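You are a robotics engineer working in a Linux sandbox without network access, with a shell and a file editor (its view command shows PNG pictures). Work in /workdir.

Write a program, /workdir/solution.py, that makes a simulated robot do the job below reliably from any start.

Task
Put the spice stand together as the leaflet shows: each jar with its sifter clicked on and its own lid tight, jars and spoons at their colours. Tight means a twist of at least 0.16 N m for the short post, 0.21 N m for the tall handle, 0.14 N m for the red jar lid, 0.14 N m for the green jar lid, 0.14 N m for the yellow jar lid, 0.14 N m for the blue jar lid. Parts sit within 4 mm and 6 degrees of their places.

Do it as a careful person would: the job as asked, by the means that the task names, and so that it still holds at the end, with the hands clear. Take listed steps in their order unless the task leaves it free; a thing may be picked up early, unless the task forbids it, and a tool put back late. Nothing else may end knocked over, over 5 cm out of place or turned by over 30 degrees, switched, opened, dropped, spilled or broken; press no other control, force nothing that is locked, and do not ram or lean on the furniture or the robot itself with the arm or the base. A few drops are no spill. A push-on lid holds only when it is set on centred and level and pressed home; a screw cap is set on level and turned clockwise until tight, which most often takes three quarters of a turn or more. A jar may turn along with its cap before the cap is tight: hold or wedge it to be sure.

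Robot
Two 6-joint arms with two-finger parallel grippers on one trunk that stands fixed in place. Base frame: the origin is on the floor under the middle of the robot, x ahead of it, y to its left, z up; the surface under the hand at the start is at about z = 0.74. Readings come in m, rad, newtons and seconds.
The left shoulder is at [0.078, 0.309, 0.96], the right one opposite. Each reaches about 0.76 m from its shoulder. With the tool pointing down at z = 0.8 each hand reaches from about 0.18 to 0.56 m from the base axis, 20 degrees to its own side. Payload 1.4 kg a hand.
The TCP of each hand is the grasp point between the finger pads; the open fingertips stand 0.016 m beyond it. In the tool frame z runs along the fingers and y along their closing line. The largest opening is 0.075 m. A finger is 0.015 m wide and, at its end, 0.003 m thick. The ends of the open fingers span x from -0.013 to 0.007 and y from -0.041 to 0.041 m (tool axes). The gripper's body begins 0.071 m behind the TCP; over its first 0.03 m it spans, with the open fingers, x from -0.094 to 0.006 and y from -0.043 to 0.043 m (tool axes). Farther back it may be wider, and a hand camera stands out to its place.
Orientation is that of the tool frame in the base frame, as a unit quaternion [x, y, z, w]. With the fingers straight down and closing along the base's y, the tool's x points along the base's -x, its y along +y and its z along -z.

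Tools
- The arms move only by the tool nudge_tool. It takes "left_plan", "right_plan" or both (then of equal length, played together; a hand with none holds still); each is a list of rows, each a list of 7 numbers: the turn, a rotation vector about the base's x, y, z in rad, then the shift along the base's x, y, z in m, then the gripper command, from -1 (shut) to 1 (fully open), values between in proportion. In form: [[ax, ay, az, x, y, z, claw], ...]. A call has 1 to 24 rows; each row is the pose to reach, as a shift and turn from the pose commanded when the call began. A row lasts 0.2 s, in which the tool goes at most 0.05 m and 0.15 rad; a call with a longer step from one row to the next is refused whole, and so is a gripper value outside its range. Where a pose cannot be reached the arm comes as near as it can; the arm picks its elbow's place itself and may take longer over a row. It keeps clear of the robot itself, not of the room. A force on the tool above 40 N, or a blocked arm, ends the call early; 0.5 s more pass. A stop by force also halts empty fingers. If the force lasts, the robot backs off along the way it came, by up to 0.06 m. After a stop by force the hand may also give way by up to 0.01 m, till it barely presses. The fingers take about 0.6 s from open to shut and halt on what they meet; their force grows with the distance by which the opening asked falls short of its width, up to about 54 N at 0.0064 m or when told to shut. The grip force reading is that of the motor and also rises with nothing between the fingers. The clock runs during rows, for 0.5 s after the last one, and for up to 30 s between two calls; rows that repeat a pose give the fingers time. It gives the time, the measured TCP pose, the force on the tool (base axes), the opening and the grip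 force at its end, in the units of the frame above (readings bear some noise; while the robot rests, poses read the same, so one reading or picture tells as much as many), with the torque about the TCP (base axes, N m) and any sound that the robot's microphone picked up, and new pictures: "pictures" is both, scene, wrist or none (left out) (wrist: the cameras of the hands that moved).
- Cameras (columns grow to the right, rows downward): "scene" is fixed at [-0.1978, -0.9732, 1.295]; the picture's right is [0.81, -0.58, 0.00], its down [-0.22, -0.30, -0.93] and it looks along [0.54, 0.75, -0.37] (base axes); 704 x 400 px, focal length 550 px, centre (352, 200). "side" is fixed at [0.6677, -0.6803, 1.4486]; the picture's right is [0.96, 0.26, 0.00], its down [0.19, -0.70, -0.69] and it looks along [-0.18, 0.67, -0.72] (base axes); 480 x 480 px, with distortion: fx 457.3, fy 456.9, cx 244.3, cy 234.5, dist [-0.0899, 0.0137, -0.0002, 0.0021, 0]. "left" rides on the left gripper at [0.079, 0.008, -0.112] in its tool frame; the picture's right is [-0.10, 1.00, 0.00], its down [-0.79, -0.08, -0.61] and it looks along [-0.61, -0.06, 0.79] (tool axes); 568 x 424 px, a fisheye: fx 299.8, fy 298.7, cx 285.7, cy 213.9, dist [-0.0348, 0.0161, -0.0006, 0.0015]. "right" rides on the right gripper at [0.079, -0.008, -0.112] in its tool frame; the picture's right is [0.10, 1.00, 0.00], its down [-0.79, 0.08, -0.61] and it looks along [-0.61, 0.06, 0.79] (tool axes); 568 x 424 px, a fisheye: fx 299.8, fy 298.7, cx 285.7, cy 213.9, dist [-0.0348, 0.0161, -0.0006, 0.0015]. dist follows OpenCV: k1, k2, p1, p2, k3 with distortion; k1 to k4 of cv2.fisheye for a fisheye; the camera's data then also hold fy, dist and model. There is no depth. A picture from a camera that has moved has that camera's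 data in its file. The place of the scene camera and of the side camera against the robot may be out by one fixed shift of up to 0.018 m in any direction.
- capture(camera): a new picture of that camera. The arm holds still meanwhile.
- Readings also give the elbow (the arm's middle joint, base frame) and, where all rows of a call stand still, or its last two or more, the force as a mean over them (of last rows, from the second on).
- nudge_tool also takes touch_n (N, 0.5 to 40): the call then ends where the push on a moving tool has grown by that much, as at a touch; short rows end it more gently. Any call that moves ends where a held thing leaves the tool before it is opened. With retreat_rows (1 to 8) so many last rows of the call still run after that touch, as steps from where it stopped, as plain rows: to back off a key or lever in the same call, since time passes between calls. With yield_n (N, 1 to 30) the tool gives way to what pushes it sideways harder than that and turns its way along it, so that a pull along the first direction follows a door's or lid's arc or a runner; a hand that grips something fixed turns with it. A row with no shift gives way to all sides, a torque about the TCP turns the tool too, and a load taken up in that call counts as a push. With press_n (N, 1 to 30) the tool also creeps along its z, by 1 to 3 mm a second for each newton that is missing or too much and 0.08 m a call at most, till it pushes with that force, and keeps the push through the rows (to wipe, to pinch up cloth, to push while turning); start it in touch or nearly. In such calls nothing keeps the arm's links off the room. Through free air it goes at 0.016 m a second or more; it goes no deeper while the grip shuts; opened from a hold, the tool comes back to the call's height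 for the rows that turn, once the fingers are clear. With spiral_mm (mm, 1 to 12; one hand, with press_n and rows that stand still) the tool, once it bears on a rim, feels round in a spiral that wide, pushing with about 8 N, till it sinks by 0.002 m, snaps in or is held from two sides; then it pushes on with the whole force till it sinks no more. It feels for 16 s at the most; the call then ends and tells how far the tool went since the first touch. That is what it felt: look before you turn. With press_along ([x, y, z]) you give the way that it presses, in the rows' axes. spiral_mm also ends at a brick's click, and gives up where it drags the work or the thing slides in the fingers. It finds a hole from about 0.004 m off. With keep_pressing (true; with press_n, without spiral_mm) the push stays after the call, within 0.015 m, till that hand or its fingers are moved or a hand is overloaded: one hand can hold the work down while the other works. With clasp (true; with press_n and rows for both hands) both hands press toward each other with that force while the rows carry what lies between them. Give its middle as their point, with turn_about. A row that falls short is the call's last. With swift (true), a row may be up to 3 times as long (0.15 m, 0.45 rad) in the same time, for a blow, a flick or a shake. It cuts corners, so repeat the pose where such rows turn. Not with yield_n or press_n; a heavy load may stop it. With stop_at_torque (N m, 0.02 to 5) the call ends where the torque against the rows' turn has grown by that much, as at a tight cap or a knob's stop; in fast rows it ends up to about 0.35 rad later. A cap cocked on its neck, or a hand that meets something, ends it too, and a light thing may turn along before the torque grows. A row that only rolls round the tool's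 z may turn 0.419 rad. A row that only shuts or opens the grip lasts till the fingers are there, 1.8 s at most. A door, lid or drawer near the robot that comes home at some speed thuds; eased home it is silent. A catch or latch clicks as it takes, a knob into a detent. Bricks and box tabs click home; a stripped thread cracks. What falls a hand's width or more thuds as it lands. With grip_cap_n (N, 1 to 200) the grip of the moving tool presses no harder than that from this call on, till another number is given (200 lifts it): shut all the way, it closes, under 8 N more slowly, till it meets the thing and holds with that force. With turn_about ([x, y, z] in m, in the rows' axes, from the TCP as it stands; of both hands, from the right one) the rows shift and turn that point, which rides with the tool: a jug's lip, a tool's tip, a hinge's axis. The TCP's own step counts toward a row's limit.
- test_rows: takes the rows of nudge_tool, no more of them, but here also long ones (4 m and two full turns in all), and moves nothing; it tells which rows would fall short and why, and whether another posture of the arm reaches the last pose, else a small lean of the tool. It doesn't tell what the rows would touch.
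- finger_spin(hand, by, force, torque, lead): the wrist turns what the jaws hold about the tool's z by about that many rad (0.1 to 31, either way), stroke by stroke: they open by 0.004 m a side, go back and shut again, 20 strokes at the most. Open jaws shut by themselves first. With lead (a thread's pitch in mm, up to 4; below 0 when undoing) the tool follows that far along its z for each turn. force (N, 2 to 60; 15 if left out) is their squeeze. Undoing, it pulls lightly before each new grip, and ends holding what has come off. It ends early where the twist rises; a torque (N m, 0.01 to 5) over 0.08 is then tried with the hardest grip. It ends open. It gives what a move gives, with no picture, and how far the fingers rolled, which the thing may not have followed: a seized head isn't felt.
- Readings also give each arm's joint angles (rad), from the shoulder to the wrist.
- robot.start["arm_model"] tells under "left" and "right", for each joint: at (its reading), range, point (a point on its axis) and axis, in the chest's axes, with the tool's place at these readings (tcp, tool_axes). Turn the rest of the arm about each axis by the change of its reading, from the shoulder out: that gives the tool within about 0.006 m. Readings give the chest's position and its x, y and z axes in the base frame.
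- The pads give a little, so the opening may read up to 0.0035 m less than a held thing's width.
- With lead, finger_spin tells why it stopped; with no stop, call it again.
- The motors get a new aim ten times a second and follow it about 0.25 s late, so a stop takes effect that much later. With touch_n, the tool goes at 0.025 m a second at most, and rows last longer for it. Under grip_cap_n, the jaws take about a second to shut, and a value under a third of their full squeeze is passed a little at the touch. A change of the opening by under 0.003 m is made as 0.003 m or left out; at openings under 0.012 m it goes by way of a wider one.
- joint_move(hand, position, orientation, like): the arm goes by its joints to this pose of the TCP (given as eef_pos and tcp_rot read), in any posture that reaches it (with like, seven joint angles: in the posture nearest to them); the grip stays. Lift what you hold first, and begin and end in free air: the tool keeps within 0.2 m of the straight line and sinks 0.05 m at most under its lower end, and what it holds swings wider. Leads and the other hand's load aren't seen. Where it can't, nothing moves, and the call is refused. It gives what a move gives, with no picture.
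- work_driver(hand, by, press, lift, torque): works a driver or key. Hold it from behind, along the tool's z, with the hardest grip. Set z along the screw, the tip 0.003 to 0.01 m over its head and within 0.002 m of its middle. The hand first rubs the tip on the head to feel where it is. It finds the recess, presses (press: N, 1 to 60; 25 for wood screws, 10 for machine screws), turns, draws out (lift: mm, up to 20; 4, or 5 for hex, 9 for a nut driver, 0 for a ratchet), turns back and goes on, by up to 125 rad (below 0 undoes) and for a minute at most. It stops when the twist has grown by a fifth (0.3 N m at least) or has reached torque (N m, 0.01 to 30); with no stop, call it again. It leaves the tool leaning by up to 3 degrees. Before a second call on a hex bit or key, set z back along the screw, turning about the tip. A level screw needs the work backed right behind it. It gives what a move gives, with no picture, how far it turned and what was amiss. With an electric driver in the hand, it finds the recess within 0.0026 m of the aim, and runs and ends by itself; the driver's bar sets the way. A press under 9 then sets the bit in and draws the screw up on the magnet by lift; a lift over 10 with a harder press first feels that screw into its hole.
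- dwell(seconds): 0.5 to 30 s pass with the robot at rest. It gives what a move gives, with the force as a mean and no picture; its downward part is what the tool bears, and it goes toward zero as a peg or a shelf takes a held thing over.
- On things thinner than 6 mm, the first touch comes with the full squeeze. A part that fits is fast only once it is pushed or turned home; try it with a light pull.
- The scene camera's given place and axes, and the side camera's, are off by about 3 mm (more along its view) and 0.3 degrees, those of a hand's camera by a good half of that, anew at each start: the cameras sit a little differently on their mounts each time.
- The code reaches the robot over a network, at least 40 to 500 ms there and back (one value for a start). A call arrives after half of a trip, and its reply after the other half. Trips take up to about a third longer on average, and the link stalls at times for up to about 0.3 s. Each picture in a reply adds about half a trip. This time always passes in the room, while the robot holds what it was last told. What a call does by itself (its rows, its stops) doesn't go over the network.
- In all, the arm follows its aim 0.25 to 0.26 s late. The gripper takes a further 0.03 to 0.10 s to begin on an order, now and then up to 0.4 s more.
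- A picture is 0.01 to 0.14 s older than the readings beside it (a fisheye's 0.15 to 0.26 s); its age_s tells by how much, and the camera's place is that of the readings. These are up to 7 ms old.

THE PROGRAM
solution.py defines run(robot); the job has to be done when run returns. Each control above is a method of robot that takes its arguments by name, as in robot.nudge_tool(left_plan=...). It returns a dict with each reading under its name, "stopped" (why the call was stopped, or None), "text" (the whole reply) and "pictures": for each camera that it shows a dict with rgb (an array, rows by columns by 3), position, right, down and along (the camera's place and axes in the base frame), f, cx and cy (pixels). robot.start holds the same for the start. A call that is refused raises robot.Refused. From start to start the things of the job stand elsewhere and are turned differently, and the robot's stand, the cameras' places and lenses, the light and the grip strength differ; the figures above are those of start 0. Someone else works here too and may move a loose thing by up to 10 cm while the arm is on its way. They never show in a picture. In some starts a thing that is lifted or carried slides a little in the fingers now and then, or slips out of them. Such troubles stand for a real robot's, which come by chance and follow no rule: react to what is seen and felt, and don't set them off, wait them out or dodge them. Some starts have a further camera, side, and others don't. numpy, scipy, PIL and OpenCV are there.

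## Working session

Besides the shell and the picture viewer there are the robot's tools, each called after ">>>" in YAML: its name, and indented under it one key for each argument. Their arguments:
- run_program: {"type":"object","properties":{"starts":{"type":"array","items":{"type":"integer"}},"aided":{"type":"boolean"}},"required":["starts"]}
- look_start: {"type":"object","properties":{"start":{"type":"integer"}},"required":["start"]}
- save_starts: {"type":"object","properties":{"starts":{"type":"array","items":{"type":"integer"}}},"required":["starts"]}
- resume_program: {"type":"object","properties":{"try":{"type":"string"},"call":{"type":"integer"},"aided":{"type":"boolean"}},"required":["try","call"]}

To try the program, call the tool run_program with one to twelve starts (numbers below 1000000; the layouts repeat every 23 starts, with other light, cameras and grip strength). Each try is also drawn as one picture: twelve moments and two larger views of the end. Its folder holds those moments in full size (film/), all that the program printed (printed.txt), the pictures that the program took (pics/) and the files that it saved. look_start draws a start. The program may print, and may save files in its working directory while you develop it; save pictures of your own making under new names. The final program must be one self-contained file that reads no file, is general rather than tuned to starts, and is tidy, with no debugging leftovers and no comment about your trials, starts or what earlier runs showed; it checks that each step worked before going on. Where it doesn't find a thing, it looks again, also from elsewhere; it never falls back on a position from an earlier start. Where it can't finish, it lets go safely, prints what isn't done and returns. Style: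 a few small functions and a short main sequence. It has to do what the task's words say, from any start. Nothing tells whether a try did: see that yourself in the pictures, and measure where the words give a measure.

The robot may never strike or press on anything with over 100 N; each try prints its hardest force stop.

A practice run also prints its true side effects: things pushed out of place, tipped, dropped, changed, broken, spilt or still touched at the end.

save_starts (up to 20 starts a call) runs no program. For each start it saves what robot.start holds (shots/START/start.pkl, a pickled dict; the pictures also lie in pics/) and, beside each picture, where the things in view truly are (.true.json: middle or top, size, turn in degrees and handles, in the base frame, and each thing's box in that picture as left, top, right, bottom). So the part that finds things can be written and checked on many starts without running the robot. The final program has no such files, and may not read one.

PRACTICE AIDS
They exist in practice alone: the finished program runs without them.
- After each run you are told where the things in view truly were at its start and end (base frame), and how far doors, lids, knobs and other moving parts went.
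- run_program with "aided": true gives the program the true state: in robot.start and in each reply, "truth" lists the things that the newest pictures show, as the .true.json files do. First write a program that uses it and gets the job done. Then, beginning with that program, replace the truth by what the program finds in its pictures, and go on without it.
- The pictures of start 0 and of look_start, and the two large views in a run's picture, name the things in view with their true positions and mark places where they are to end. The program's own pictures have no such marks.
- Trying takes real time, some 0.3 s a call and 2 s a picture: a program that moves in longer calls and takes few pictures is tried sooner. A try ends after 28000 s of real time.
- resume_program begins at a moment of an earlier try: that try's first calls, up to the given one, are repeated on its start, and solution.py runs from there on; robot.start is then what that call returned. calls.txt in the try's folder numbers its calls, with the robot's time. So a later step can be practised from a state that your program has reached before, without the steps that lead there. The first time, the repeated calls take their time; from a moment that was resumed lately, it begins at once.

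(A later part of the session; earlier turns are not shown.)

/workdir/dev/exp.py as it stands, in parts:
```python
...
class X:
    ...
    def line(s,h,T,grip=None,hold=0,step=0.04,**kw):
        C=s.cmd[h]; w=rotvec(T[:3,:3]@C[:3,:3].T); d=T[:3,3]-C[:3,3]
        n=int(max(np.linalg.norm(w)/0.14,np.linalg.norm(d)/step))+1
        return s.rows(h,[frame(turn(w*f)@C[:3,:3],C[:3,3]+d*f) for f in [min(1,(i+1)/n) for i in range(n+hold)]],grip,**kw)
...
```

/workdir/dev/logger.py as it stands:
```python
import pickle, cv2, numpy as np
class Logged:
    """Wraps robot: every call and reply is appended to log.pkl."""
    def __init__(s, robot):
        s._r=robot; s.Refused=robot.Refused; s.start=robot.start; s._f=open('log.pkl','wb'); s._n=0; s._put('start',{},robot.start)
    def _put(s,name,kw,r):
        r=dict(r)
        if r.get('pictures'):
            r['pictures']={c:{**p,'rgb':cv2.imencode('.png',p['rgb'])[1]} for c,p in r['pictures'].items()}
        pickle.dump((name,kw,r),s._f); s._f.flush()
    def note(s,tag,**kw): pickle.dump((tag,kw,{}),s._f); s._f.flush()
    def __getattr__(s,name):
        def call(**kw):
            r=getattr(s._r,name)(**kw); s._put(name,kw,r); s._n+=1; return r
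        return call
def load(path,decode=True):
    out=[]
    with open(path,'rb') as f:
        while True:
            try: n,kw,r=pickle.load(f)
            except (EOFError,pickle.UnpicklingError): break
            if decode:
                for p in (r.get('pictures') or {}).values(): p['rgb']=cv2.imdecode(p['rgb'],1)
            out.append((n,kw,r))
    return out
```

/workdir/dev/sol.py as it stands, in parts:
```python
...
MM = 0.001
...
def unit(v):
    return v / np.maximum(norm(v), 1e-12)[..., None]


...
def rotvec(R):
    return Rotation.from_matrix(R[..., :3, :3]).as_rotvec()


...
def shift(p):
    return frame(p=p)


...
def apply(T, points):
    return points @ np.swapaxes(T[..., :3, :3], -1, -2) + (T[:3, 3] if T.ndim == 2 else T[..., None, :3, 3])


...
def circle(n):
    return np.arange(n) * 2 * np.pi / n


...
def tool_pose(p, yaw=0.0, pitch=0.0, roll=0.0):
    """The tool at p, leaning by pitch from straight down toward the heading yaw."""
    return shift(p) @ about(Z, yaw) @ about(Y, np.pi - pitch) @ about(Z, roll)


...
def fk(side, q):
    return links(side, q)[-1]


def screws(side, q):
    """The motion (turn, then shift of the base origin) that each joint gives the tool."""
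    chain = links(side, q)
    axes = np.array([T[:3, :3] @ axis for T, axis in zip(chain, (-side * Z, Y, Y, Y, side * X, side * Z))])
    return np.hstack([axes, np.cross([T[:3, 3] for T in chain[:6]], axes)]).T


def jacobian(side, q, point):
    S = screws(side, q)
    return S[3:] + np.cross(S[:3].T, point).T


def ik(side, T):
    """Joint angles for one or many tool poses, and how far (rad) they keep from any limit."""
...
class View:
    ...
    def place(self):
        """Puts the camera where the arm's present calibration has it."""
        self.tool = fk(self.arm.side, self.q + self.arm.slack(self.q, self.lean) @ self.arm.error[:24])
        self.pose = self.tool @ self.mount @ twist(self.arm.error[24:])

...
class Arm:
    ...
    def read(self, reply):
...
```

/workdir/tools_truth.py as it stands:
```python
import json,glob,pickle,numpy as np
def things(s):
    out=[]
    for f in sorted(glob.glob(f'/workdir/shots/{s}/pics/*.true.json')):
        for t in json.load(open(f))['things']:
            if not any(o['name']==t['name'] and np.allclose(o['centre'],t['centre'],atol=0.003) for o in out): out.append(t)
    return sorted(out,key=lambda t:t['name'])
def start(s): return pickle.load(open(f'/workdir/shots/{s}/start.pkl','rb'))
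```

```bash
cd /workdir && cat > dev/t_servo2.py <<'EOF'
import sys; sys.path.insert(0,'/workdir/dev')
from sol import *
import pickle
np.set_printoptions(precision=1,suppress=True,linewidth=170,floatmode='fixed',sign=' ')
D=pickle.load(open(f'/workdir/runs/010_start0/data.pkl','rb'))
f=lambda v:' '.join('%5.1f'%x for x in v*1e3)
for x in D[68:80]+D[68+48:68+58]: print(x['tag'],'want',f(x['want']-x['q0']),'| got',f(x['q']-x['q0']),'| lag',f(x['cmd']-x['q']))
im=np.full((600,1500,3),255,np.uint8)
for j in range(6):
    o=np.array([250+500*(j%3),150+300*(j//3)])
    for y in range(-20,21,10): cv2.line(im,(o[0]-230,o[1]+y*6),(o[0]+230,o[1]+y*6),(200,200,200))
    for v in (-100,-10,-1,0,1,10,100): u=int(o[0]+40*np.arcsinh(v)); cv2.line(im,(u,o[1]-130),(u,o[1]+130),(200,200,200))
    for b in range(3):
        for x in D[68*b:68*b+58]:
            cv2.circle(im,(int(o[0]+40*np.arcsinh((x['q']-x['q0'])[j]*1e3)),int(o[1]-6e3*(x['cmd']-x['q'])[j])),3,[(0,0,255),(0,160,0),(255,0,0)][b],-1)
cv2.imwrite('pics/servo.png',im)
EOF
python3 dev/t_servo2.py
```

```text
size1 want  -0.4   2.9   8.9 -10.6  -9.9   6.6 | got  -2.2   1.0  19.0 -16.6  -9.9   7.0 | lag   0.4  15.9  -0.0  -3.0  -8.0   5.6
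size1 want  -4.2   7.3 -17.5   9.9  -2.3  -1.7 | got  -3.1   8.3 -14.1   9.3  -2.0  -5.0 | lag  -5.1  12.9 -13.4   9.7  -8.3  -2.7
size1 want  -1.0   8.5 -21.7  10.6  -5.0   0.4 | got  -1.3   8.7 -23.3  13.8  -5.2   0.1 | lag  -3.7  13.8  -8.4   5.8  -7.8   2.8
size1 want   6.2  -4.4  14.0 -13.4   9.9   7.4 | got   5.2  -2.1  27.0 -21.0   7.9   5.0 | lag   5.0 -16.3  -3.0  -1.5   9.9   8.4
size1 want  -2.4  -8.6  -9.1  13.4  -0.7  -4.8 | got  -4.0  -9.5  -1.9   8.9  -0.6  -8.1 | lag  -2.4 -13.1 -17.2  13.6  -5.5  -2.8
size1 want   1.3   4.3 -10.9   3.3  -7.3   6.6 | got   2.9   4.5  -8.7   5.6  -9.0   7.9 | lag   2.4  13.9 -12.1   6.7  -6.3   4.7
size1 want  -4.0   5.7 -13.7   3.7   2.6  -6.1 | got  -4.3   6.3 -12.7   8.6   4.7  -6.9 | lag  -3.7  13.4 -10.9   4.1   5.9  -5.2
size1 want   4.0  -0.6   2.0  -7.7   3.1   9.1 | got   5.2  -0.7   8.0 -10.6   2.0   7.0 | lag   2.8  -7.6   3.9  -6.1   9.1   8.1
size1 want  -5.6   6.2 -20.7  18.2  -2.2 -10.5 | got  -5.6   3.2 -19.7  18.8  -3.8  -8.0 | lag  -4.0  17.0 -11.1   8.4  -6.4  -8.5
size1 want   4.5  -8.7  24.6 -21.8   1.3   9.7 | got   5.1  -5.9  29.5 -23.5   6.0   8.0 | lag   3.4 -16.8   5.0  -7.3   3.3   7.7
size1 want   0.6  -1.5 -11.8  10.2   3.6   2.6 | got   0.5   0.8  -4.1  10.4   4.9   0.2 | lag   2.3 -16.2 -17.7   8.7   6.7   8.4
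size1 want  -1.6  -2.6  -7.1   0.3  -3.9  -4.3 | got  -4.7  -1.6  -3.6  -0.2  -7.2  -7.1 | lag  -0.9 -15.0 -13.5   3.6  -4.8  -3.1
down want  -4.8  12.5  14.8 -17.0  -8.3  -9.7 | got  -3.7   9.1  29.6 -24.5  -7.1  -9.9 | lag  -5.1  17.3  -4.8  -1.4  -9.2  -5.8
down want  -1.1   3.1  -2.4  -4.5  -1.2   0.2 | got   0.0   5.2  -5.4  -5.5   0.0   2.0 | lag  -5.2  11.8  -7.0  -8.0  -9.2  -0.4
down want  -1.2  -2.3  15.1 -11.0  -1.2  -1.8 | got  -0.8  -1.2   8.4  -3.5  -1.8  -4.1 | lag  -4.3 -15.0  16.7 -16.5  -7.5  -3.7
down want  -0.3  -1.0  18.5 -19.4   0.5   2.3 | got   0.5  -0.4  18.0 -18.8   1.8   2.0 | lag  -2.2 -14.5  10.5  -9.5   3.1   6.3
down want  -0.8  -0.4  12.1 -12.3  -1.3   0.3 | got  -0.3   1.5  14.0 -12.2  -1.9  -0.0 | lag  -3.9  -7.8   8.0  -9.1  -7.4   1.9
down want  -0.5  -1.5   9.3 -11.7   0.6   0.3 | got  -0.1  -0.6   0.2   0.0   2.0   2.0 | lag  -2.4 -14.9  19.1 -20.8   3.2  -0.0
down want  -0.4  -0.4  20.1 -23.3  -1.5  -1.7 | got   0.0   0.5  18.9 -17.8  -6.0  -4.0 | lag  -2.1  -6.0  11.2 -14.5  -3.4  -3.7
down want  -0.5  -0.2  12.0 -17.0   4.6   2.3 | got   1.9  -0.1   9.6 -12.8   7.1   2.1 | lag  -4.2  -3.1  12.4 -13.1   5.5   6.2
down want  -2.4   0.7  12.9 -15.5  -2.5   0.2 | got  -2.3   0.3  15.9 -16.8  -2.9  -0.0 | lag  -4.1  10.7   7.0  -7.7  -7.6   1.7
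down want  -0.1   1.4   7.4 -10.0   0.4   0.3 | got   0.8   0.7  12.3  -7.1   1.8   2.1 | lag  -1.4  14.7   5.1 -11.9   2.2  -0.2
```

View /workdir/pics/servo.png

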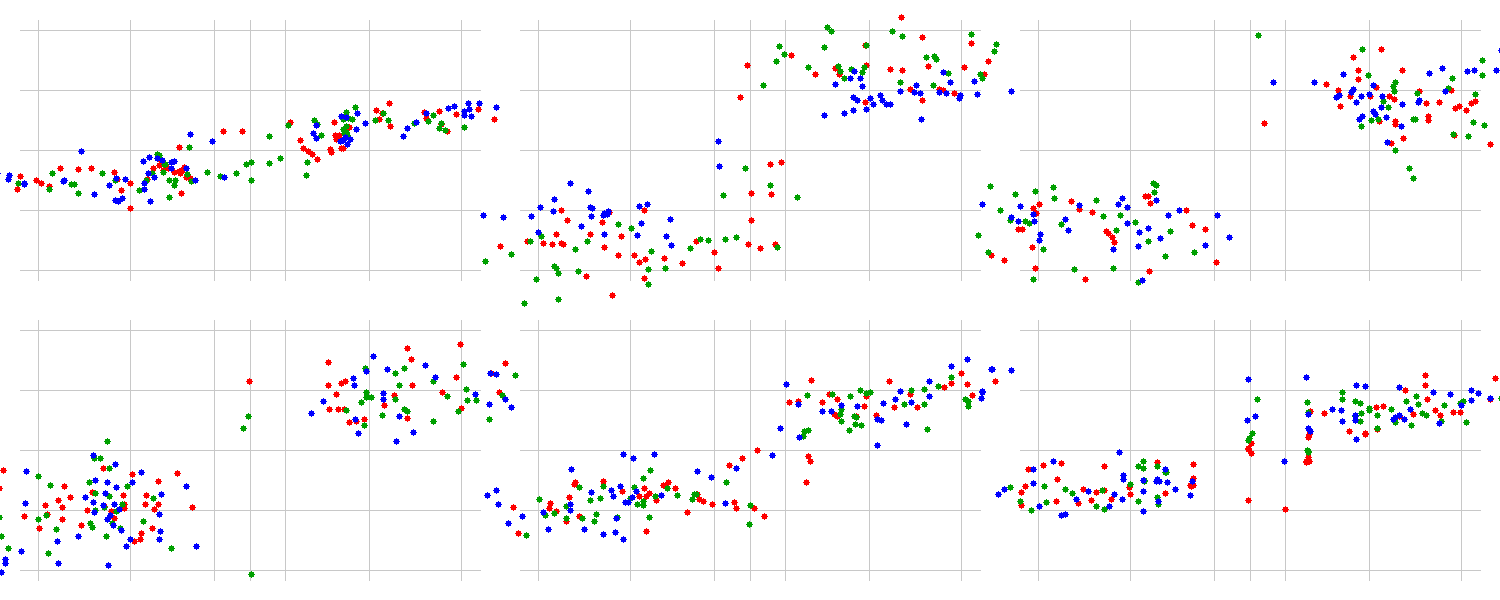

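```bash
cd /workdir && cat > solution.py <<'EOF'
import sys; sys.path.insert(0,'/workdir/dev')
from sol import *
from logger import Logged
import pickle
DRAG=np.array([4,14,10,9,8,6])*1e-3
def run(robot):
    R=Logged(robot); a=Arm(R,'right'); rng=np.random.default_rng(1); data=[]
    S={'aim':None,'grip':1}
    def rec(tag,q0,cmd,want,r): data.append(dict(tag=tag,q0=q0,cmd=cmd,q=a.q,want=want,F=r['right_force'],M=r['right_moment'],stop=r['stopped'],rot=r['right_tcp_rot'],pos=r['right_eef_pos'],raw=r['right_joint angles'],t=r['time_s']))
    def jm(T,tag='jm'):
        q0=a.q; r=R.joint_move(hand='right',position=T[:3,3].tolist(),orientation=Rotation.from_matrix(T[:3,:3]).as_quat().tolist()); a.read(r); S['aim']=T
        rec(tag,q0,ik(-1,T)[0],None,r)
    def send(qs,tag,want=None):
        Ts=fk(-1,np.array(qs)); C=S['aim']
        rows=np.c_[rotvec(Ts[:,:3,:3]@C[:3,:3].T),Ts[:,:3,3]-C[:3,3],np.full(len(Ts),S['grip'])]
        q0=a.q; r=R.nudge_tool(right_plan=rows.tolist(),pictures='none'); a.read(r); S['aim']=Ts[-1]
        rec(tag,q0,qs[-1],want,r)
        if r['stopped']: print(tag,r['text'][:300])
    def go(q,tag,n=1,rest=1):
        s=np.clip((q-a.q)/.001,-1,1); send([a.q+(q-a.q)*min(1,(k+1)/n)+DRAG*s for k in range(n+rest)],tag,q)
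    P=tool_pose([.55,-.15,.95],.3,.5,.6); jm(P); jm(P); q=ik(-1,P)[0]; d=np.array([1,-1,1,-1,1,1.])
    for k in range(8):
        send([q-d*.02,q-d*.04],'away'); send([q-d*.02,q,q],'repeat')
    for k in range(24): send([q+d*.001*(k+1)],'ramp')
    for k in range(8): send([q+d*.024+d*.001*(6*k+i+1) for i in range(6)],'slow')
    jm(fk(-1,q-d*.04))
    for k in range(20): jm(fk(-1,q+d*.001*k),'jramp')
    pickle.dump(data,open('data.pkl','wb'))
    S['grip']=-1
    for P in (tool_pose([.38,-.08,.80],.6,0,0),tool_pose([.38,-.08,.80],.6,.5,1.2),tool_pose([.38,-.08,.80],.6,-.3,-1.2)):
        jm(shift(.14*Z)@P); send([ik(-1,shift(.14*Z)@P)[0]]*3,'shut')
        for k in range(1,5): go(ik(-1,shift((.14-.04*k)*Z)@P)[0],'air',3)
        for k in range(1,9): go(ik(-1,shift((-.02-.004*k)*Z)@P)[0],'near',1)
        q=a.q; J=jacobian(-1,q,apply(fk(-1,q),16*MM*Z))
        for F in [(0,0,-f) for f in (3,6,10,15,20,25)]+[(4,0,-22),(0,4,-22),(-4,0,-22),(0,-4,-22),(0,0,-20),(0,0,-10),(0,0,-3)]:
            c=ik(-1,S['aim'])[0]; e=q+J.T@F/np.array([80,80,80,10,10,10])
            send([c+(e-c)*min(1,k/5) for k in range(1,8)],'press',np.array(F))
        for k in range(1,8): send([ik(-1,shift((-.04+.025*k)*Z)@P)[0]],'up')
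        pickle.dump(data,open('data.pkl','wb'))
EOF
cat > dev/t_servo3.py <<'EOF'
import sys; sys.path.insert(0,'/workdir/dev')
from sol import *
import pickle
D=pickle.load(open(f'/workdir/runs/011_start0/data.pkl','rb'))
f=lambda v:' '.join('%5.1f'%x for x in np.array(v)*1e3)
def tau(x):
    S=screws(-1,x['q']); F,M=np.array(x['F']),np.array(x['M']); return -S.T@np.r_[M+np.cross(x['pos'],F),F]
for x in D:
    if x['tag'] in sys.argv[1:]: print(x['tag'],'got',f(x['q']-x['q0']),'| lag',f(x['cmd']-x['q']),'| tau',' '.join('%5.2f'%t for t in tau(x)), x['F'] if x['tag']=='press' else '')
EOF
```

```text
(no output)
```

>>> run_program:
  starts: [0]

```text
start 0: the program crashed; ended at 187 s after 140 calls; force stops 0; side effects: none; picture: runs/011_start0/film.png
truly, at the start (base frame, m): spice stand base middle [0.499, -0.066, 0.754], turned -89.0 degrees; holder plate middle [0.664, 0.133, 0.763], turned -87.0 degrees; paprika spice jar middle [0.364, -0.202, 0.785], turned 170.0 degrees; red measuring spoon middle [0.369, 0.142, 0.746], turned -170.0 degrees; sage spice jar middle [0.476, -0.197, 0.785], turned -96.0 degrees; green measuring spoon middle [0.432, 0.171, 0.746], turned -176.0 degrees; mustard spice jar middle [0.598, -0.253, 0.785], turned -66.0 degrees; yellow measuring spoon middle [0.493, 0.155, 0.745], turned 179.0 degrees; allspice spice jar middle [0.63, -0.095, 0.785], turned -21.0 degrees; blue measuring spoon middle [0.54, 0.166, 0.745], turned 168.0 degrees; short post middle [0.728, -0.205, 0.753], turned -90.0 degrees; tall handle middle [0.718, -0.025, 0.753], turned 13.0 degrees; white sifter middle [0.372, 0.044, 0.744], turned -84.0 degrees; red jar lid middle [0.588, -0.339, 0.75], turned -97.0 degrees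; white sifter middle [0.45, 0.058, 0.744], turned 82.0 degrees; green jar lid middle [0.696, -0.314, 0.75], turned -90.0 degrees
truly, at the end (base frame, m): spice stand base middle [0.499, -0.066, 0.754], turned -89.0 degrees; holder plate middle [0.664, 0.133, 0.763], turned -87.0 degrees; paprika spice jar middle [0.364, -0.202, 0.785], turned 170.0 degrees; red measuring spoon middle [0.369, 0.142, 0.746], turned -170.0 degrees; sage spice jar middle [0.476, -0.197, 0.785], turned -96.0 degrees; green measuring spoon middle [0.432, 0.171, 0.746], turned -176.0 degrees; mustard spice jar middle [0.598, -0.253, 0.785], turned -66.0 degrees; yellow measuring spoon middle [0.493, 0.155, 0.745], turned 179.0 degrees; allspice spice jar middle [0.63, -0.095, 0.785], turned -21.0 degrees; blue measuring spoon middle [0.54, 0.166, 0.745], turned 168.0 degrees; short post middle [0.728, -0.205, 0.753], turned -90.0 degrees; tall handle middle [0.718, -0.025, 0.753], turned 13.0 degrees; white sifter middle [0.372, 0.044, 0.744], turned -84.0 degrees; red jar lid middle [0.588, -0.339, 0.75], turned -97.0 degrees; white sifter middle [0.45, 0.058, 0.744], turned 82.0 degrees; green jar lid middle [0.696, -0.314, 0.75], turned -90.0 degrees
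Traceback (most recent call last):
  File "solution.py", line 31, in run
    jm(shift(.14*Z)@P); send([ik(-1,shift(.14*Z)@P)[0]]*3,'shut')
    ~~^^^^^^^^^^^^^^^^
  File "solution.py", line 11, in jm
    q0=a.q; r=R.joint_move(hand='right',position=T[:3,3].tolist(),orientation=Rotation.from_matrix(T[:3,:3]).as_quat().tolist()); a.read(r); S['aim']=T
              ~~~~~~~~~~~~^^^^^^^^^^^^^^^^^^^^^^^^^^^^^^^^^^^^^^^^^^^^^^^^^^^^^^^^^^^^^^^^^^^^^^^^^^^^^^^^^^^^^^^^^^^^^^^^^^^^^^
  File "/workdir/dev/logger.py", line 14, in call
    r=getattr(s._r,name)(**kw); s._put(name,kw,r); s._n+=1; return r
Refused: it found no way there; nothing moved
```

```bash
cd /workdir && python3 dev/t_servo3.py repeat ramp slow jramp
```

```text
repeat got  30.4  -1.9  22.9 -19.7  18.8  28.1 | lag   4.3 -26.5  10.5 -15.3   7.7   5.3 | tau  0.42  0.52  1.64  1.43 -0.09 -0.09 
repeat got  33.6  -8.9  22.4 -20.7  26.8  28.0 | lag   2.7 -22.3   9.7 -12.2   5.6   4.4 | tau  0.63  0.90  2.46  2.04 -0.14 -0.09 
repeat got  32.7  -6.9  22.1 -23.0  25.1  28.0 | lag   2.4 -21.3   8.4 -10.9   5.6   4.2 | tau  0.31  0.71  2.10  1.80 -0.08 -0.14 
repeat got  30.4  -5.5  22.5 -21.3  18.9  31.1 | lag   4.1 -19.0   5.1 -10.9   9.8   4.2 | tau  0.39  0.86  2.36  1.99 -0.11 -0.16 
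repeat got  32.9  -4.0  29.6 -24.4  25.0  32.0 | lag   6.0 -20.6   4.6  -8.1  12.7   5.2 | tau  0.69  0.17  1.51  1.48 -0.22 -0.05 
repeat got  29.6  -1.8  16.9 -15.6  19.1  27.9 | lag   5.0 -19.5   6.5 -11.3  11.4   7.3 | tau  0.81  0.74  1.96  1.60 -0.20 -0.09 
repeat got  31.6  -2.8  13.4 -18.2  22.8  26.1 | lag   5.9 -22.1  11.7 -11.2  12.8   7.2 | tau -0.41 -0.15  1.10  1.22  0.17 -0.11 
repeat got  33.9  -5.3  15.1 -15.7  27.7  28.0 | lag   3.8 -17.6   7.9 -11.8   9.8   7.3 | tau  0.62  0.47  1.52  1.34 -0.15 -0.08 
ramp got   0.0   0.0   0.0   0.0   0.0   0.0 | lag   4.8 -18.6   8.9 -12.8  10.8   8.3 | tau  0.79  0.80  1.89  1.54 -0.22 -0.08 
ramp got   1.2   0.1   0.1   0.1   0.3  -0.1 | lag   4.6 -19.7   9.8 -13.9  11.6   9.3 | tau  0.73  0.54  1.35  1.09 -0.20 -0.02 
ramp got   0.6   0.1  -0.2  -0.2  -0.2   0.1 | lag   5.0 -20.8  11.0 -14.6  12.8  10.3 | tau  0.77  0.13  0.84  0.80 -0.22 -0.00 
ramp got   0.5   0.0  -0.1  -0.1   0.5  -0.1 | lag   5.5 -21.9  12.0 -15.6  13.3  11.4 | tau  0.72  0.12  1.10  1.09 -0.22 -0.00 
ramp got   1.2  -9.1  15.3 -14.7   4.6   3.2 | lag   5.3 -13.7  -2.3  -1.9   9.7   9.2 | tau  0.46  0.94  2.20  1.76 -0.11 -0.11 
ramp got   0.4   0.1   0.1   0.1   0.2  -0.1 | lag   5.9 -14.8  -1.4  -3.0  10.4  10.3 | tau  0.44  0.45  1.68  1.49 -0.12 -0.05 
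ramp got   2.0  -0.9   0.5   0.4   2.0   2.0 | lag   4.9 -15.0  -0.9  -4.4   9.5   9.3 | tau  0.35  0.30  1.59  1.46 -0.10 -0.09 
ramp got   0.2  -0.1   0.1   0.1  -0.1   0.0 | lag   5.7 -15.9   0.0  -5.6  10.5  10.3 | tau  0.64  0.01  1.08  1.10 -0.18 -0.04 
ramp got   0.2   0.0  -0.0  -0.1  -0.0   0.0 | lag   6.5 -16.9   1.1  -6.5  11.6  11.3 | tau  0.13  0.44  1.36  1.18  0.01 -0.07 
ramp got   3.5  -0.7  -0.0   0.3   2.1   1.9 | lag   4.0 -17.3   2.1  -7.8  10.5  10.4 | tau  0.73  0.05  1.05  1.06 -0.22  0.00 
ramp got   0.2   0.0  -0.0  -0.1  -0.0   0.0 | lag   4.9 -18.3   3.1  -8.8  11.5  11.3 | tau  0.31 -0.17  1.00  1.14 -0.11 -0.07 
ramp got   0.2  -0.1  -0.1  -0.0  -0.1   0.0 | lag   5.7 -19.2   4.2  -9.7  12.6  12.3 | tau  0.34 -0.25  0.70  0.87 -0.09  0.01 
ramp got  -0.0  -0.2  -0.1   0.0  -0.0  -0.0 | lag   6.7 -20.0   5.3 -10.8  13.6  13.3 | tau  0.70 -0.09  0.59  0.65 -0.23  0.03 
ramp got   2.0  -9.1  12.1 -13.8   6.7   3.1 | lag   5.8 -12.0  -5.9   2.0   7.9  11.3 | tau  0.52  1.32  3.30  2.67 -0.10 -0.17 
ramp got   1.6   0.9  -0.1  -0.6   0.2   0.0 | lag   5.2 -13.9  -4.7   1.7   8.7  12.2 | tau  0.01  0.55  1.65  1.39  0.04 -0.12 
ramp got   0.0  -0.1   0.1   0.2  -0.0  -0.0 | lag   6.1 -14.8  -3.9   0.5   9.7  13.3 | tau  0.15  0.31  1.19  1.05 -0.02 -0.07 
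ramp got   1.6  -0.2   0.1   0.2   0.1   2.0 | lag   5.5 -15.5  -3.0  -0.7  10.6  12.3 | tau  0.13  0.50  1.24  1.02 -0.00  0.00 
ramp got   0.0   0.0   0.0   0.0   0.0   0.0 | lag   6.5 -16.5  -2.0  -1.7  11.6  13.3 | tau  0.10  0.80  1.88  1.51  0.03 -0.12 
ramp got   1.7  -0.1  -0.1  -0.1   0.1   2.0 | lag   5.8 -17.4  -0.9  -2.7  12.5  12.3 | tau  0.40  0.37  1.21  1.04 -0.08 -0.05 
ramp got   0.0   0.0   0.0   0.0   0.0   0.0 | lag   6.8 -18.4   0.1  -3.7  13.5  13.3 | tau  0.46 -0.27  0.02  0.15 -0.14  0.08 
ramp got   2.1  -0.1   0.1   0.1   1.6   2.1 | lag   5.7 -19.3   1.1  -4.8  12.9  12.3 | tau  0.05 -0.78 -1.07 -0.70 -0.03  0.15 
ramp got   0.0  -0.6  -0.0   0.3  -0.0  -0.0 | lag   6.6 -19.8   2.1  -6.1  13.9  13.3 | tau  0.36 -0.51 -0.05  0.23 -0.12  0.07 
ramp got   3.0  -1.2  -0.7  -2.2   0.4   5.0 | lag   4.6 -19.6   3.8  -4.9  14.5   9.2 | tau  0.51  1.00  3.14  2.67 -0.19 -0.17 
ramp got   1.3   0.3   0.2   0.1   1.2  -0.1 | lag   4.3 -21.0   4.6  -5.9  14.3  10.3 | tau  0.81 -0.26  0.92  1.08 -0.25  0.01 
slow got   7.7 -12.3  14.1 -13.7  12.7   7.0 | lag   2.6 -14.6  -3.5   1.8   7.6   9.3 | tau  0.72  0.47  1.67  1.46 -0.20 -0.01 
slow got   4.3  -0.5   0.4   0.7   1.2   4.9 | lag   4.2 -20.1   2.0  -5.0  12.4  10.4 | tau  0.30  0.37  1.21  1.04 -0.06 -0.02 
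slow got   6.9 -13.8  14.1 -13.0  11.0  10.0 | lag   3.3 -12.3  -6.1   2.0   7.3   6.4 | tau  0.60  1.13  2.30  1.71 -0.14 -0.08 
slow got   4.4   0.3  -0.6   1.2   1.6   2.2 | lag   5.0 -18.6   0.5  -5.2  11.8  10.2 | tau  0.31 -0.03  0.90  0.93 -0.11 -0.03 
slow got   6.9  -8.7   7.4  -8.7   8.0   5.0 | lag   4.1 -16.0  -1.0  -2.5   9.7  11.3 | tau  0.34  0.38  1.20  1.01 -0.09 -0.04 
slow got   5.0  -2.8   1.4  -1.2   2.0   7.0 | lag   5.0 -19.2   3.6  -7.3  13.8  10.2 | tau  0.29  0.80  1.91  1.52 -0.03 -0.11 
slow got   6.9  -7.9  10.1 -10.9  10.0   7.0 | lag   4.2 -17.3  -0.5  -2.4   9.7   9.3 | tau  0.23  0.54  1.38  1.11 -0.01 -0.07 
slow got   4.1  -1.7   0.3   0.1   4.0   6.0 | lag   6.1 -21.6   5.2  -8.5  11.7   9.3 | tau  0.40  0.49  1.22  0.96 -0.10 -0.01 
jramp got  31.5   0.4   5.1  -7.2  25.9  27.1 | lag   5.0 -16.0  13.2  -8.3   4.4   5.3 | tau  1.06  0.88  2.74  2.38 -0.34 -0.15 
jramp got   0.5  -1.5  10.6  -3.6  -0.1  -0.0 | lag   5.5 -15.4   3.6  -5.7   5.5   6.3 | tau  0.50  0.23  1.11  1.03 -0.18 -0.03 
jramp got  -0.0  -0.5   1.0  -0.7  -0.0   0.1 | lag   6.5 -15.9   3.5  -6.0   6.6   7.2 | tau  0.18  0.33  1.28  1.14 -0.05 -0.05 
jramp got   2.3  -0.3  -0.1  -0.0  -0.1   1.0 | lag   5.3 -16.6   4.7  -7.0   7.7   7.2 | tau  0.24  0.76  2.08  1.75 -0.06 -0.11 
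jramp got   0.7   0.7  -1.0   0.6  -0.2  -0.0 | lag   5.6 -18.4   6.7  -8.6   8.9   8.2 | tau  0.42  0.13  0.96  0.94 -0.09  0.02 
jramp got   0.5  -0.3   0.0   0.2   0.5  -0.1 | lag   6.0 -19.1   7.7  -9.8   9.4   9.4 | tau  0.18  0.59  0.94  0.65  0.01 -0.02 
jramp got  -0.0  -0.2  -0.1   0.0  -0.0  -0.0 | lag   7.0 -20.0   8.7 -10.8  10.4  10.4 | tau  0.23 -0.10  0.55  0.64 -0.02 -0.02 
jramp got   0.2  -5.2   8.8  -9.1  -0.1   6.0 | lag   7.9 -15.8   0.9  -2.7  11.5   5.3 | tau -0.06  0.84  2.08  1.69  0.04 -0.13 
jramp got   0.2   0.1   0.1   0.1  -0.1   0.0 | lag   8.7 -16.9   1.8  -3.8  12.5   6.3 | tau  0.66  0.52  1.56  1.35 -0.17 -0.06 
jramp got   3.1  -0.2   0.2   0.3   2.0   1.0 | lag   6.6 -17.7   2.6  -5.2  11.6   6.4 | tau  0.49 -0.21  0.37  0.47 -0.13  0.06 
jramp got  -0.0  -0.2  -0.1   0.0  -0.0  -0.0 | lag   7.6 -18.5   3.6  -6.2  12.6   7.4 | tau  0.45 -0.26  0.45  0.58 -0.16  0.04 
jramp got   0.9   0.1  -0.3  -0.3  -0.3   0.1 | lag   7.6 -19.6   4.9  -6.9  13.9   8.3 | tau  0.33 -0.48  0.24  0.50 -0.12 -0.00 
jramp got   1.9  -0.8   0.7   0.6   0.0   1.9 | lag   6.8 -19.8   5.2  -8.5  14.8   7.3 | tau  0.69  0.20  1.02  0.96 -0.22  0.02 
jramp got  -0.0   0.3  -0.4  -0.1  -0.0   0.0 | lag   7.8 -21.1   6.6  -9.4  15.9   8.3 | tau  0.35 -0.25  0.04  0.20 -0.13  0.07 
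jramp got   6.0  -3.3   1.0  -1.9  12.3   2.0 | lag   2.8 -18.8   6.6  -8.6   4.5   7.3 | tau  0.41  0.46  1.56  1.38 -0.10 -0.03 
jramp got   0.2   0.2   0.0  -0.1  -0.0   0.0 | lag   3.7 -20.0   7.6  -9.5   5.6   8.3 | tau  0.52  0.19  0.92  0.85 -0.11 -0.01 
jramp got   0.2   0.0  -0.0  -0.1  -0.0   0.0 | lag   4.5 -21.0   8.6 -10.4   6.6   9.3 | tau  0.34  0.23  1.03  0.94 -0.07  0.01 
jramp got   0.3  -4.0   3.4  -2.1  -0.0   5.0 | lag   5.3 -18.0   6.2  -9.3   7.7   5.3 | tau  0.30 -0.43 -0.49 -0.30 -0.08  0.07 
jramp got   0.0  -0.6  -0.0   0.3  -0.0  -0.0 | lag   6.2 -18.5   7.2 -10.6   8.7   6.3 | tau -0.56  0.23  1.18  1.09  0.19 -0.11 
jramp got   1.3  -0.9   0.3  -0.4   0.3  -0.0 | lag   5.9 -18.6   7.9 -11.2   9.4   7.3 | tau  0.72  0.83  2.09  1.71 -0.22 -0.07 
```

```bash
cd /workdir && cat > dev/t_servo4.py <<'EOF'
import sys; sys.path.insert(0,'/workdir/dev')
from sol import *
import pickle
D=pickle.load(open(f'/workdir/runs/011_start0/data.pkl','rb'))
f=lambda v:' '.join('%6.1f'%x for x in np.array(v)*1e3)
A=[];B=[]
for x in D:
    if x['tag'] in('press',):
        tip=apply(fk(-1,x['q']),16*MM*Z); J=jacobian(-1,x['q'],tip)
        print('tip',f(tip),'| lag',f(x['cmd']-x['q']),'| want',x['want'],'F',x['F'],'M',x['M'])
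        A.append(-J.T@x['F']); B.append(x['cmd']-x['q'])
A,B=np.array(A),np.array(B); print([(A[:,j]@B[:,j])/(B[:,j]@B[:,j]) for j in range(6)])
for x in D:
    if x['tag']=='near': print('%.1f/%.1f'%(apply(fk(-1,x['want']),16*MM*Z)[2]*1e3,apply(fk(-1,x['q']),16*MM*Z)[2]*1e3),end=' ')
EOF
python3 dev/t_servo4.py
```

```text
tip  377.8  -80.4  740.5 | lag   -2.0   14.0    7.5  -16.5    0.1    1.0 | want [ 0  0 -3] F [-1.5, -0.7, 2.8] M [-0.01, -0.05, -0.04]
tip  378.3  -80.6  740.0 | lag   -1.2   27.5   12.6  -27.2   -0.3    1.1 | want [ 0  0 -6] F [-0.5, -0.1, 8.0] M [-0.11, 0.08, 0.02]
tip  378.2  -80.8  739.6 | lag   -0.6   45.1   20.1  -44.4    0.4    0.9 | want [  0   0 -10] F [0.5, 1.2, 10.2] M [-0.07, -0.03, 0.04]
tip  377.7  -80.4  738.9 | lag   -2.1   66.1   30.6  -66.1    0.2   -0.0 | want [  0   0 -15] F [0.7, 0.1, 13.7] M [0.01, -0.01, -0.03]
tip  377.9  -80.7  738.3 | lag   -1.4   88.3   39.9  -86.7   -0.0    0.1 | want [  0   0 -20] F [2.0, 1.8, 19.5] M [0.0, 0.03, 0.01]
tip  377.6  -80.8  737.7 | lag   -1.5  109.5   50.5 -109.4    0.1    0.1 | want [  0   0 -25] F [1.8, 1.8, 23.9] M [-0.06, -0.03, 0.03]
tip  379.3  -81.7  738.0 | lag  -10.5   88.3   27.3 -176.7   36.4   -8.9 | want [  4   0 -22] F [-4.9, -0.2, 20.7] M [-0.03, -0.1, 0.0]
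tip  376.7  -77.6  738.3 | lag    8.9   91.7   32.5 -150.5  -54.8   12.5 | want [  0   4 -22] F [-0.6, -1.7, 20.7] M [-0.09, -0.06, 0.01]
tip  373.5  -79.6  737.4 | lag    4.2  106.4   54.5  -14.1  -34.1   10.0 | want [ -4   0 -22] F [3.9, 1.4, 19.0] M [-0.02, -0.18, 0.05]
tip  377.8  -82.8  737.8 | lag  -13.8  102.6   53.7  -39.8   58.3  -13.5 | want [  0  -4 -22] F [-0.2, 3.6, 20.7] M [0.07, -0.05, 0.05]
tip  377.4  -80.3  738.1 | lag   -1.8   87.9   39.6  -86.8    2.1    0.0 | want [  0   0 -20] F [-0.4, -0.3, 19.0] M [0.09, -0.09, 0.02]
tip  378.0  -80.7  739.7 | lag    0.6   45.8   19.3  -44.1    3.9    1.1 | want [  0   0 -10] F [0.2, 0.2, 10.0] M [-0.01, -0.01, 0.01]
tip  377.7  -80.4  740.6 | lag   -1.4   15.6    5.1  -14.7    1.8    1.1 | want [ 0  0 -3] F [-0.8, -1.9, 3.2] M [0.05, -0.02, 0.03]
tip  385.8  -75.5  745.0 | lag    1.9   16.2    9.2   27.0   17.8   -4.0 | want [ 0  0 -3] F [0.0, 0.4, 3.9] M [-0.03, -0.02, 0.01]
tip  385.0  -75.4  744.5 | lag   -0.2   29.4   18.3   56.2   29.3  -10.0 | want [ 0  0 -6] F [-0.1, 0.2, 7.0] M [0.02, 0.07, 0.0]
tip  384.3  -76.4  743.7 | lag    1.2   47.1   28.5   96.8   47.7  -18.0 | want [  0   0 -10] F [1.1, 0.5, 9.4] M [0.02, 0.07, 0.02]
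tip  382.5  -77.3  742.2 | lag    1.3   68.3   43.2  142.4   70.3  -28.0 | want [  0   0 -15] F [0.7, 0.0, 12.5] M [0.11, -0.01, 0.05]
tip  378.9  -78.3  740.0 | lag   -0.6   90.2   51.4  193.3   93.0  -38.0 | want [  0   0 -20] F [0.4, 0.8, 18.2] M [0.13, 0.01, 0.07]
tip  377.9  -78.9  738.9 | lag   -0.5  111.1   66.2  243.0  115.5  -47.9 | want [  0   0 -25] F [1.6, 1.7, 21.2] M [0.17, 0.02, 0.03]
tip  383.0  -78.8  741.2 | lag   -7.6   88.4   47.3  127.7  139.8  -35.8 | want [  4   0 -22] F [-2.7, 0.1, 19.5] M [0.22, 0.06, 0.05]
tip  379.2  -76.1  740.6 | lag   13.4   92.6   53.5  167.8   47.4  -32.6 | want [  0   4 -22] F [0.4, -3.2, 20.8] M [0.07, 0.01, -0.01]
tip  376.3  -76.8  739.1 | lag    6.6  105.8   82.8  283.4   66.0  -52.3 | want [ -4   0 -22] F [5.4, 0.3, 19.4] M [0.15, -0.05, -0.02]
tip  378.9  -80.4  738.8 | lag  -11.9  101.0   73.2  243.1  161.3  -57.3 | want [  0  -4 -22] F [1.4, 3.1, 20.7] M [0.27, -0.02, 0.06]
tip  379.2  -78.6  739.9 | lag    1.6   88.4   57.1  184.0   94.9  -41.9 | want [  0   0 -20] F [-0.1, 1.2, 17.4] M [0.15, -0.03, 0.02]
tip  383.9  -75.7  743.6 | lag    0.6   45.9   31.0   93.0   50.2  -22.0 | want [  0   0 -10] F [-0.1, -0.8, 10.8] M [0.08, 0.01, 0.01]
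tip  385.3  -74.8  745.2 | lag    0.2   16.5    8.8   26.8   18.8   -8.0 | want [ 0  0 -3] F [0.3, -1.7, 5.3] M [0.02, 0.03, -0.01]
[np.float64(79.24953386610744), np.float64(78.11508714728856), np.float64(83.13354357119906), np.float64(10.153058252212508), np.float64(8.485428357803952), np.float64(9.397999201658198)]
760.0/760.2 756.0/754.7 752.0/751.0 748.0/747.4 744.0/744.2 740.0/740.6 736.0/740.2 732.0/740.0 762.0/759.7 758.0/756.8 754.0/753.8 750.0/748.7 746.0/746.0 742.0/745.2 738.0/744.9 734.0/744.4 
```

```bash
cd /workdir
cat > dev/t_shelf.py <<'EOF'
import sys; sys.path[:0]=['/workdir/dev','/workdir']
from sol import *
from tools_truth import start
ims=[]
for s in (4,11,16,22,7,13):
    S=start(s); p=S['pictures']['scene']; im=p['rgb'][...,::-1].copy()
    def px(P):
        d=np.array(P)-p['position']; z=d@p['along']; return (int(p['cx']+p['f']*(d@p['right'])/z),int(p['cy']+p['f']*(d@p['down'])/z))
    c=[(.12,-.45,.89),(.12,.45,.89),(-.12,.45,.89),(-.12,-.45,.89)]
    for a,b in zip(c,c[1:]+c[:1]): cv2.line(im,px(a),px(b),(0,255,0),1)
    cv2.line(im,px(c[0]),px((.12,-.45,.81)),(0,255,0),1)
    cv2.circle(im,px((.06,-.3,.89)),3,(0,0,255))
    ims.append(im); print(s,p['position'])
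cv2.imwrite('pics/shelf.png',np.vstack([np.hstack(ims[i:i+2]) for i in (0,2,4)]))
EOF
python3 dev/t_shelf.py
```

```text
4 [ 0.3916 -1.1403  1.3723]
11 [ 0.9799 -1.0488  1.1708]
16 [0.1296 0.8595 1.069 ]
22 [0.3309 0.7688 1.0598]
7 [ 0.142  -0.7138  1.2564]
13 [ 0.8082 -0.8885  1.2164]
```

View /workdir/pics/shelf.png

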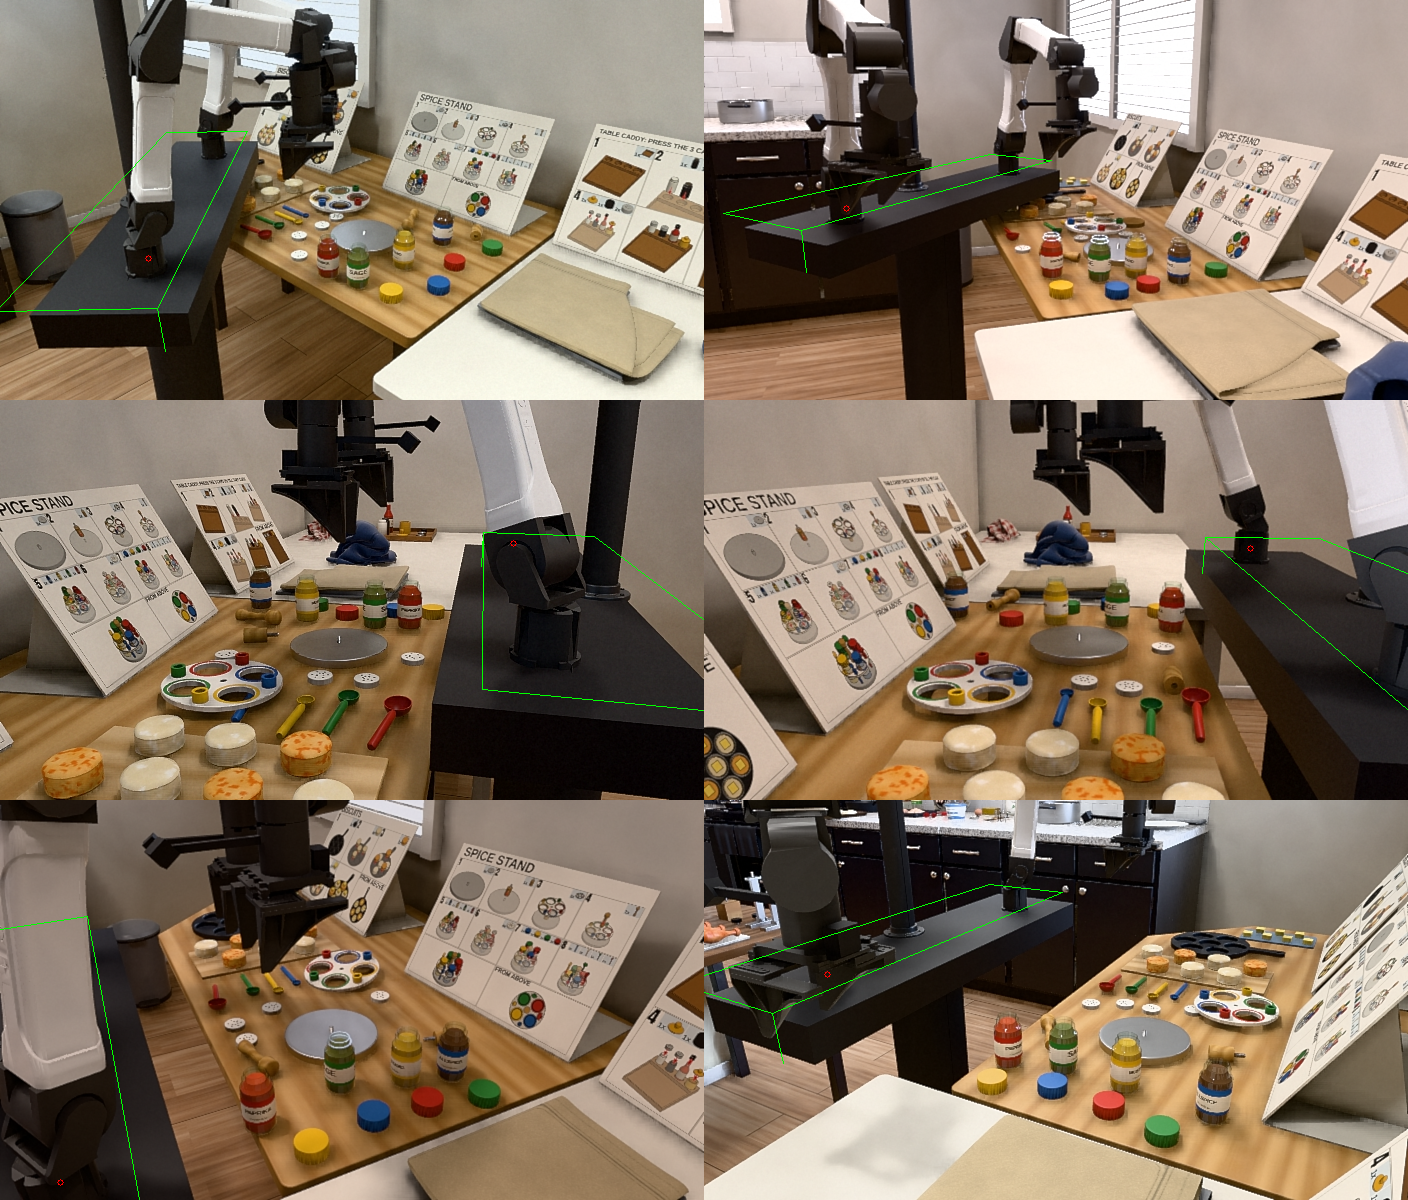

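```bash
cd /workdir && cat > dev/t_shelf2.py <<'EOF'
import sys; sys.path[:0]=['/workdir/dev','/workdir']
from sol import *
from tools_truth import start
for obs in ({4:(180,317),11:(131,245),13:(118,230),0:(338,313)},{4:(185,347),11:(127,277),13:(123,262)}):
    A=np.zeros((3,3)); b=np.zeros(3)
    for s,(u,v) in obs.items():
        p=start(s)['pictures']['scene']; d=unit(np.array(p['along'])+np.array(p['right'])*(u-p['cx'])/p['f']+np.array(p['down'])*(v-p['cy'])/p['f'])
        M=np.eye(3)-np.outer(d,d); A+=M; b+=M@p['position']
    print(np.linalg.solve(A,b))
EOF
python3 dev/t_shelf2.py; cat dev/ed.py; python3 - <<'EOF'
import sys; sys.path[:0]=['/workdir/dev','/workdir']
from logger import load
L=load('/workdir/runs/011_start0/log.pkl',False); print(L[5][2]['text'][:1200]); print(L[5][2].keys())
EOF
```

```text
[ 0.16068886 -0.4202015   0.859041  ]
[ 0.13612758 -0.40215891  0.78711648]
def sub(f,a,b):
    f='/workdir/src/'+f if '/' not in f else f
    s=open(f).read(); assert s.count(a)==1,(f,s.count(a),a); open(f,'w').write(s.replace(a,b))
def cut(f,a,b,new):
    """replace from the start of a up to (not including) b"""
    f='/workdir/src/'+f if '/' not in f else f
    s=open(f).read(); assert s.count(a)==1,(f,s.count(a),a); i=s.index(a); j=s.index(b,i+1) if b else len(s); open(f,'w').write(s[:i]+new+s[j:])
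time_s: 5.8
left_eef_pos: [0.2763, 0.4399, 0.9904]
left_tcp_rot: [-0.002, 1.0, 0.007, -0.008]
left_force: [0.0, -0.8, -0.3]
left_moment: [-0.03, 0.03, -0.02]
left_finger_gap: 0.075
left_grasp_force: 0.1
left_joint angles: [-0.482, 0.094, 0.0, 1.688, 1.365, 1.59, -0.478]
left_elbow: [0.0999, 0.321, 1.2231]
right_eef_pos: [0.5524, -0.1643, 0.9432]
right_tcp_rot: [0.144, 0.962, 0.109, 0.206]
right_force: [-11.4, -1.2, -3.2]
right_moment: [-0.01, -0.11, -0.02]
right_finger_gap: 0.075
right_grasp_force: 0.1
right_joint angles: [0.208, 0.672, 0.0, 1.112, 0.89, 1.511, 0.518]
right_elbow: [0.2401, -0.2617, 1.167]
right joints allow a turn about the tool's z of: [1.571, -2.618]
chest position: [0.0, 0.0, 0.9599]
chest axes: [[1.0, 0.0, 0.0], [0.0, 1.0, 0.0], [0.0, 0.0, 1.0]]
dict_keys(['stopped', 'text', 'time_s', 'left_eef_pos', 'left_tcp_rot', 'left_force', 'left_moment', 'left_finger_gap', 'left_grasp_force', 'left_joint angles', 'left_elbow', 'right_eef_pos', 'right_tcp_rot', 'right_force', 'right_moment', 'right_finger_gap', 'right_grasp_force', 'right_joint angles', 'right_elbow', "right joints allow a turn about the tool's z of", 'chest position', 'chest axes', 'pictures'])
```

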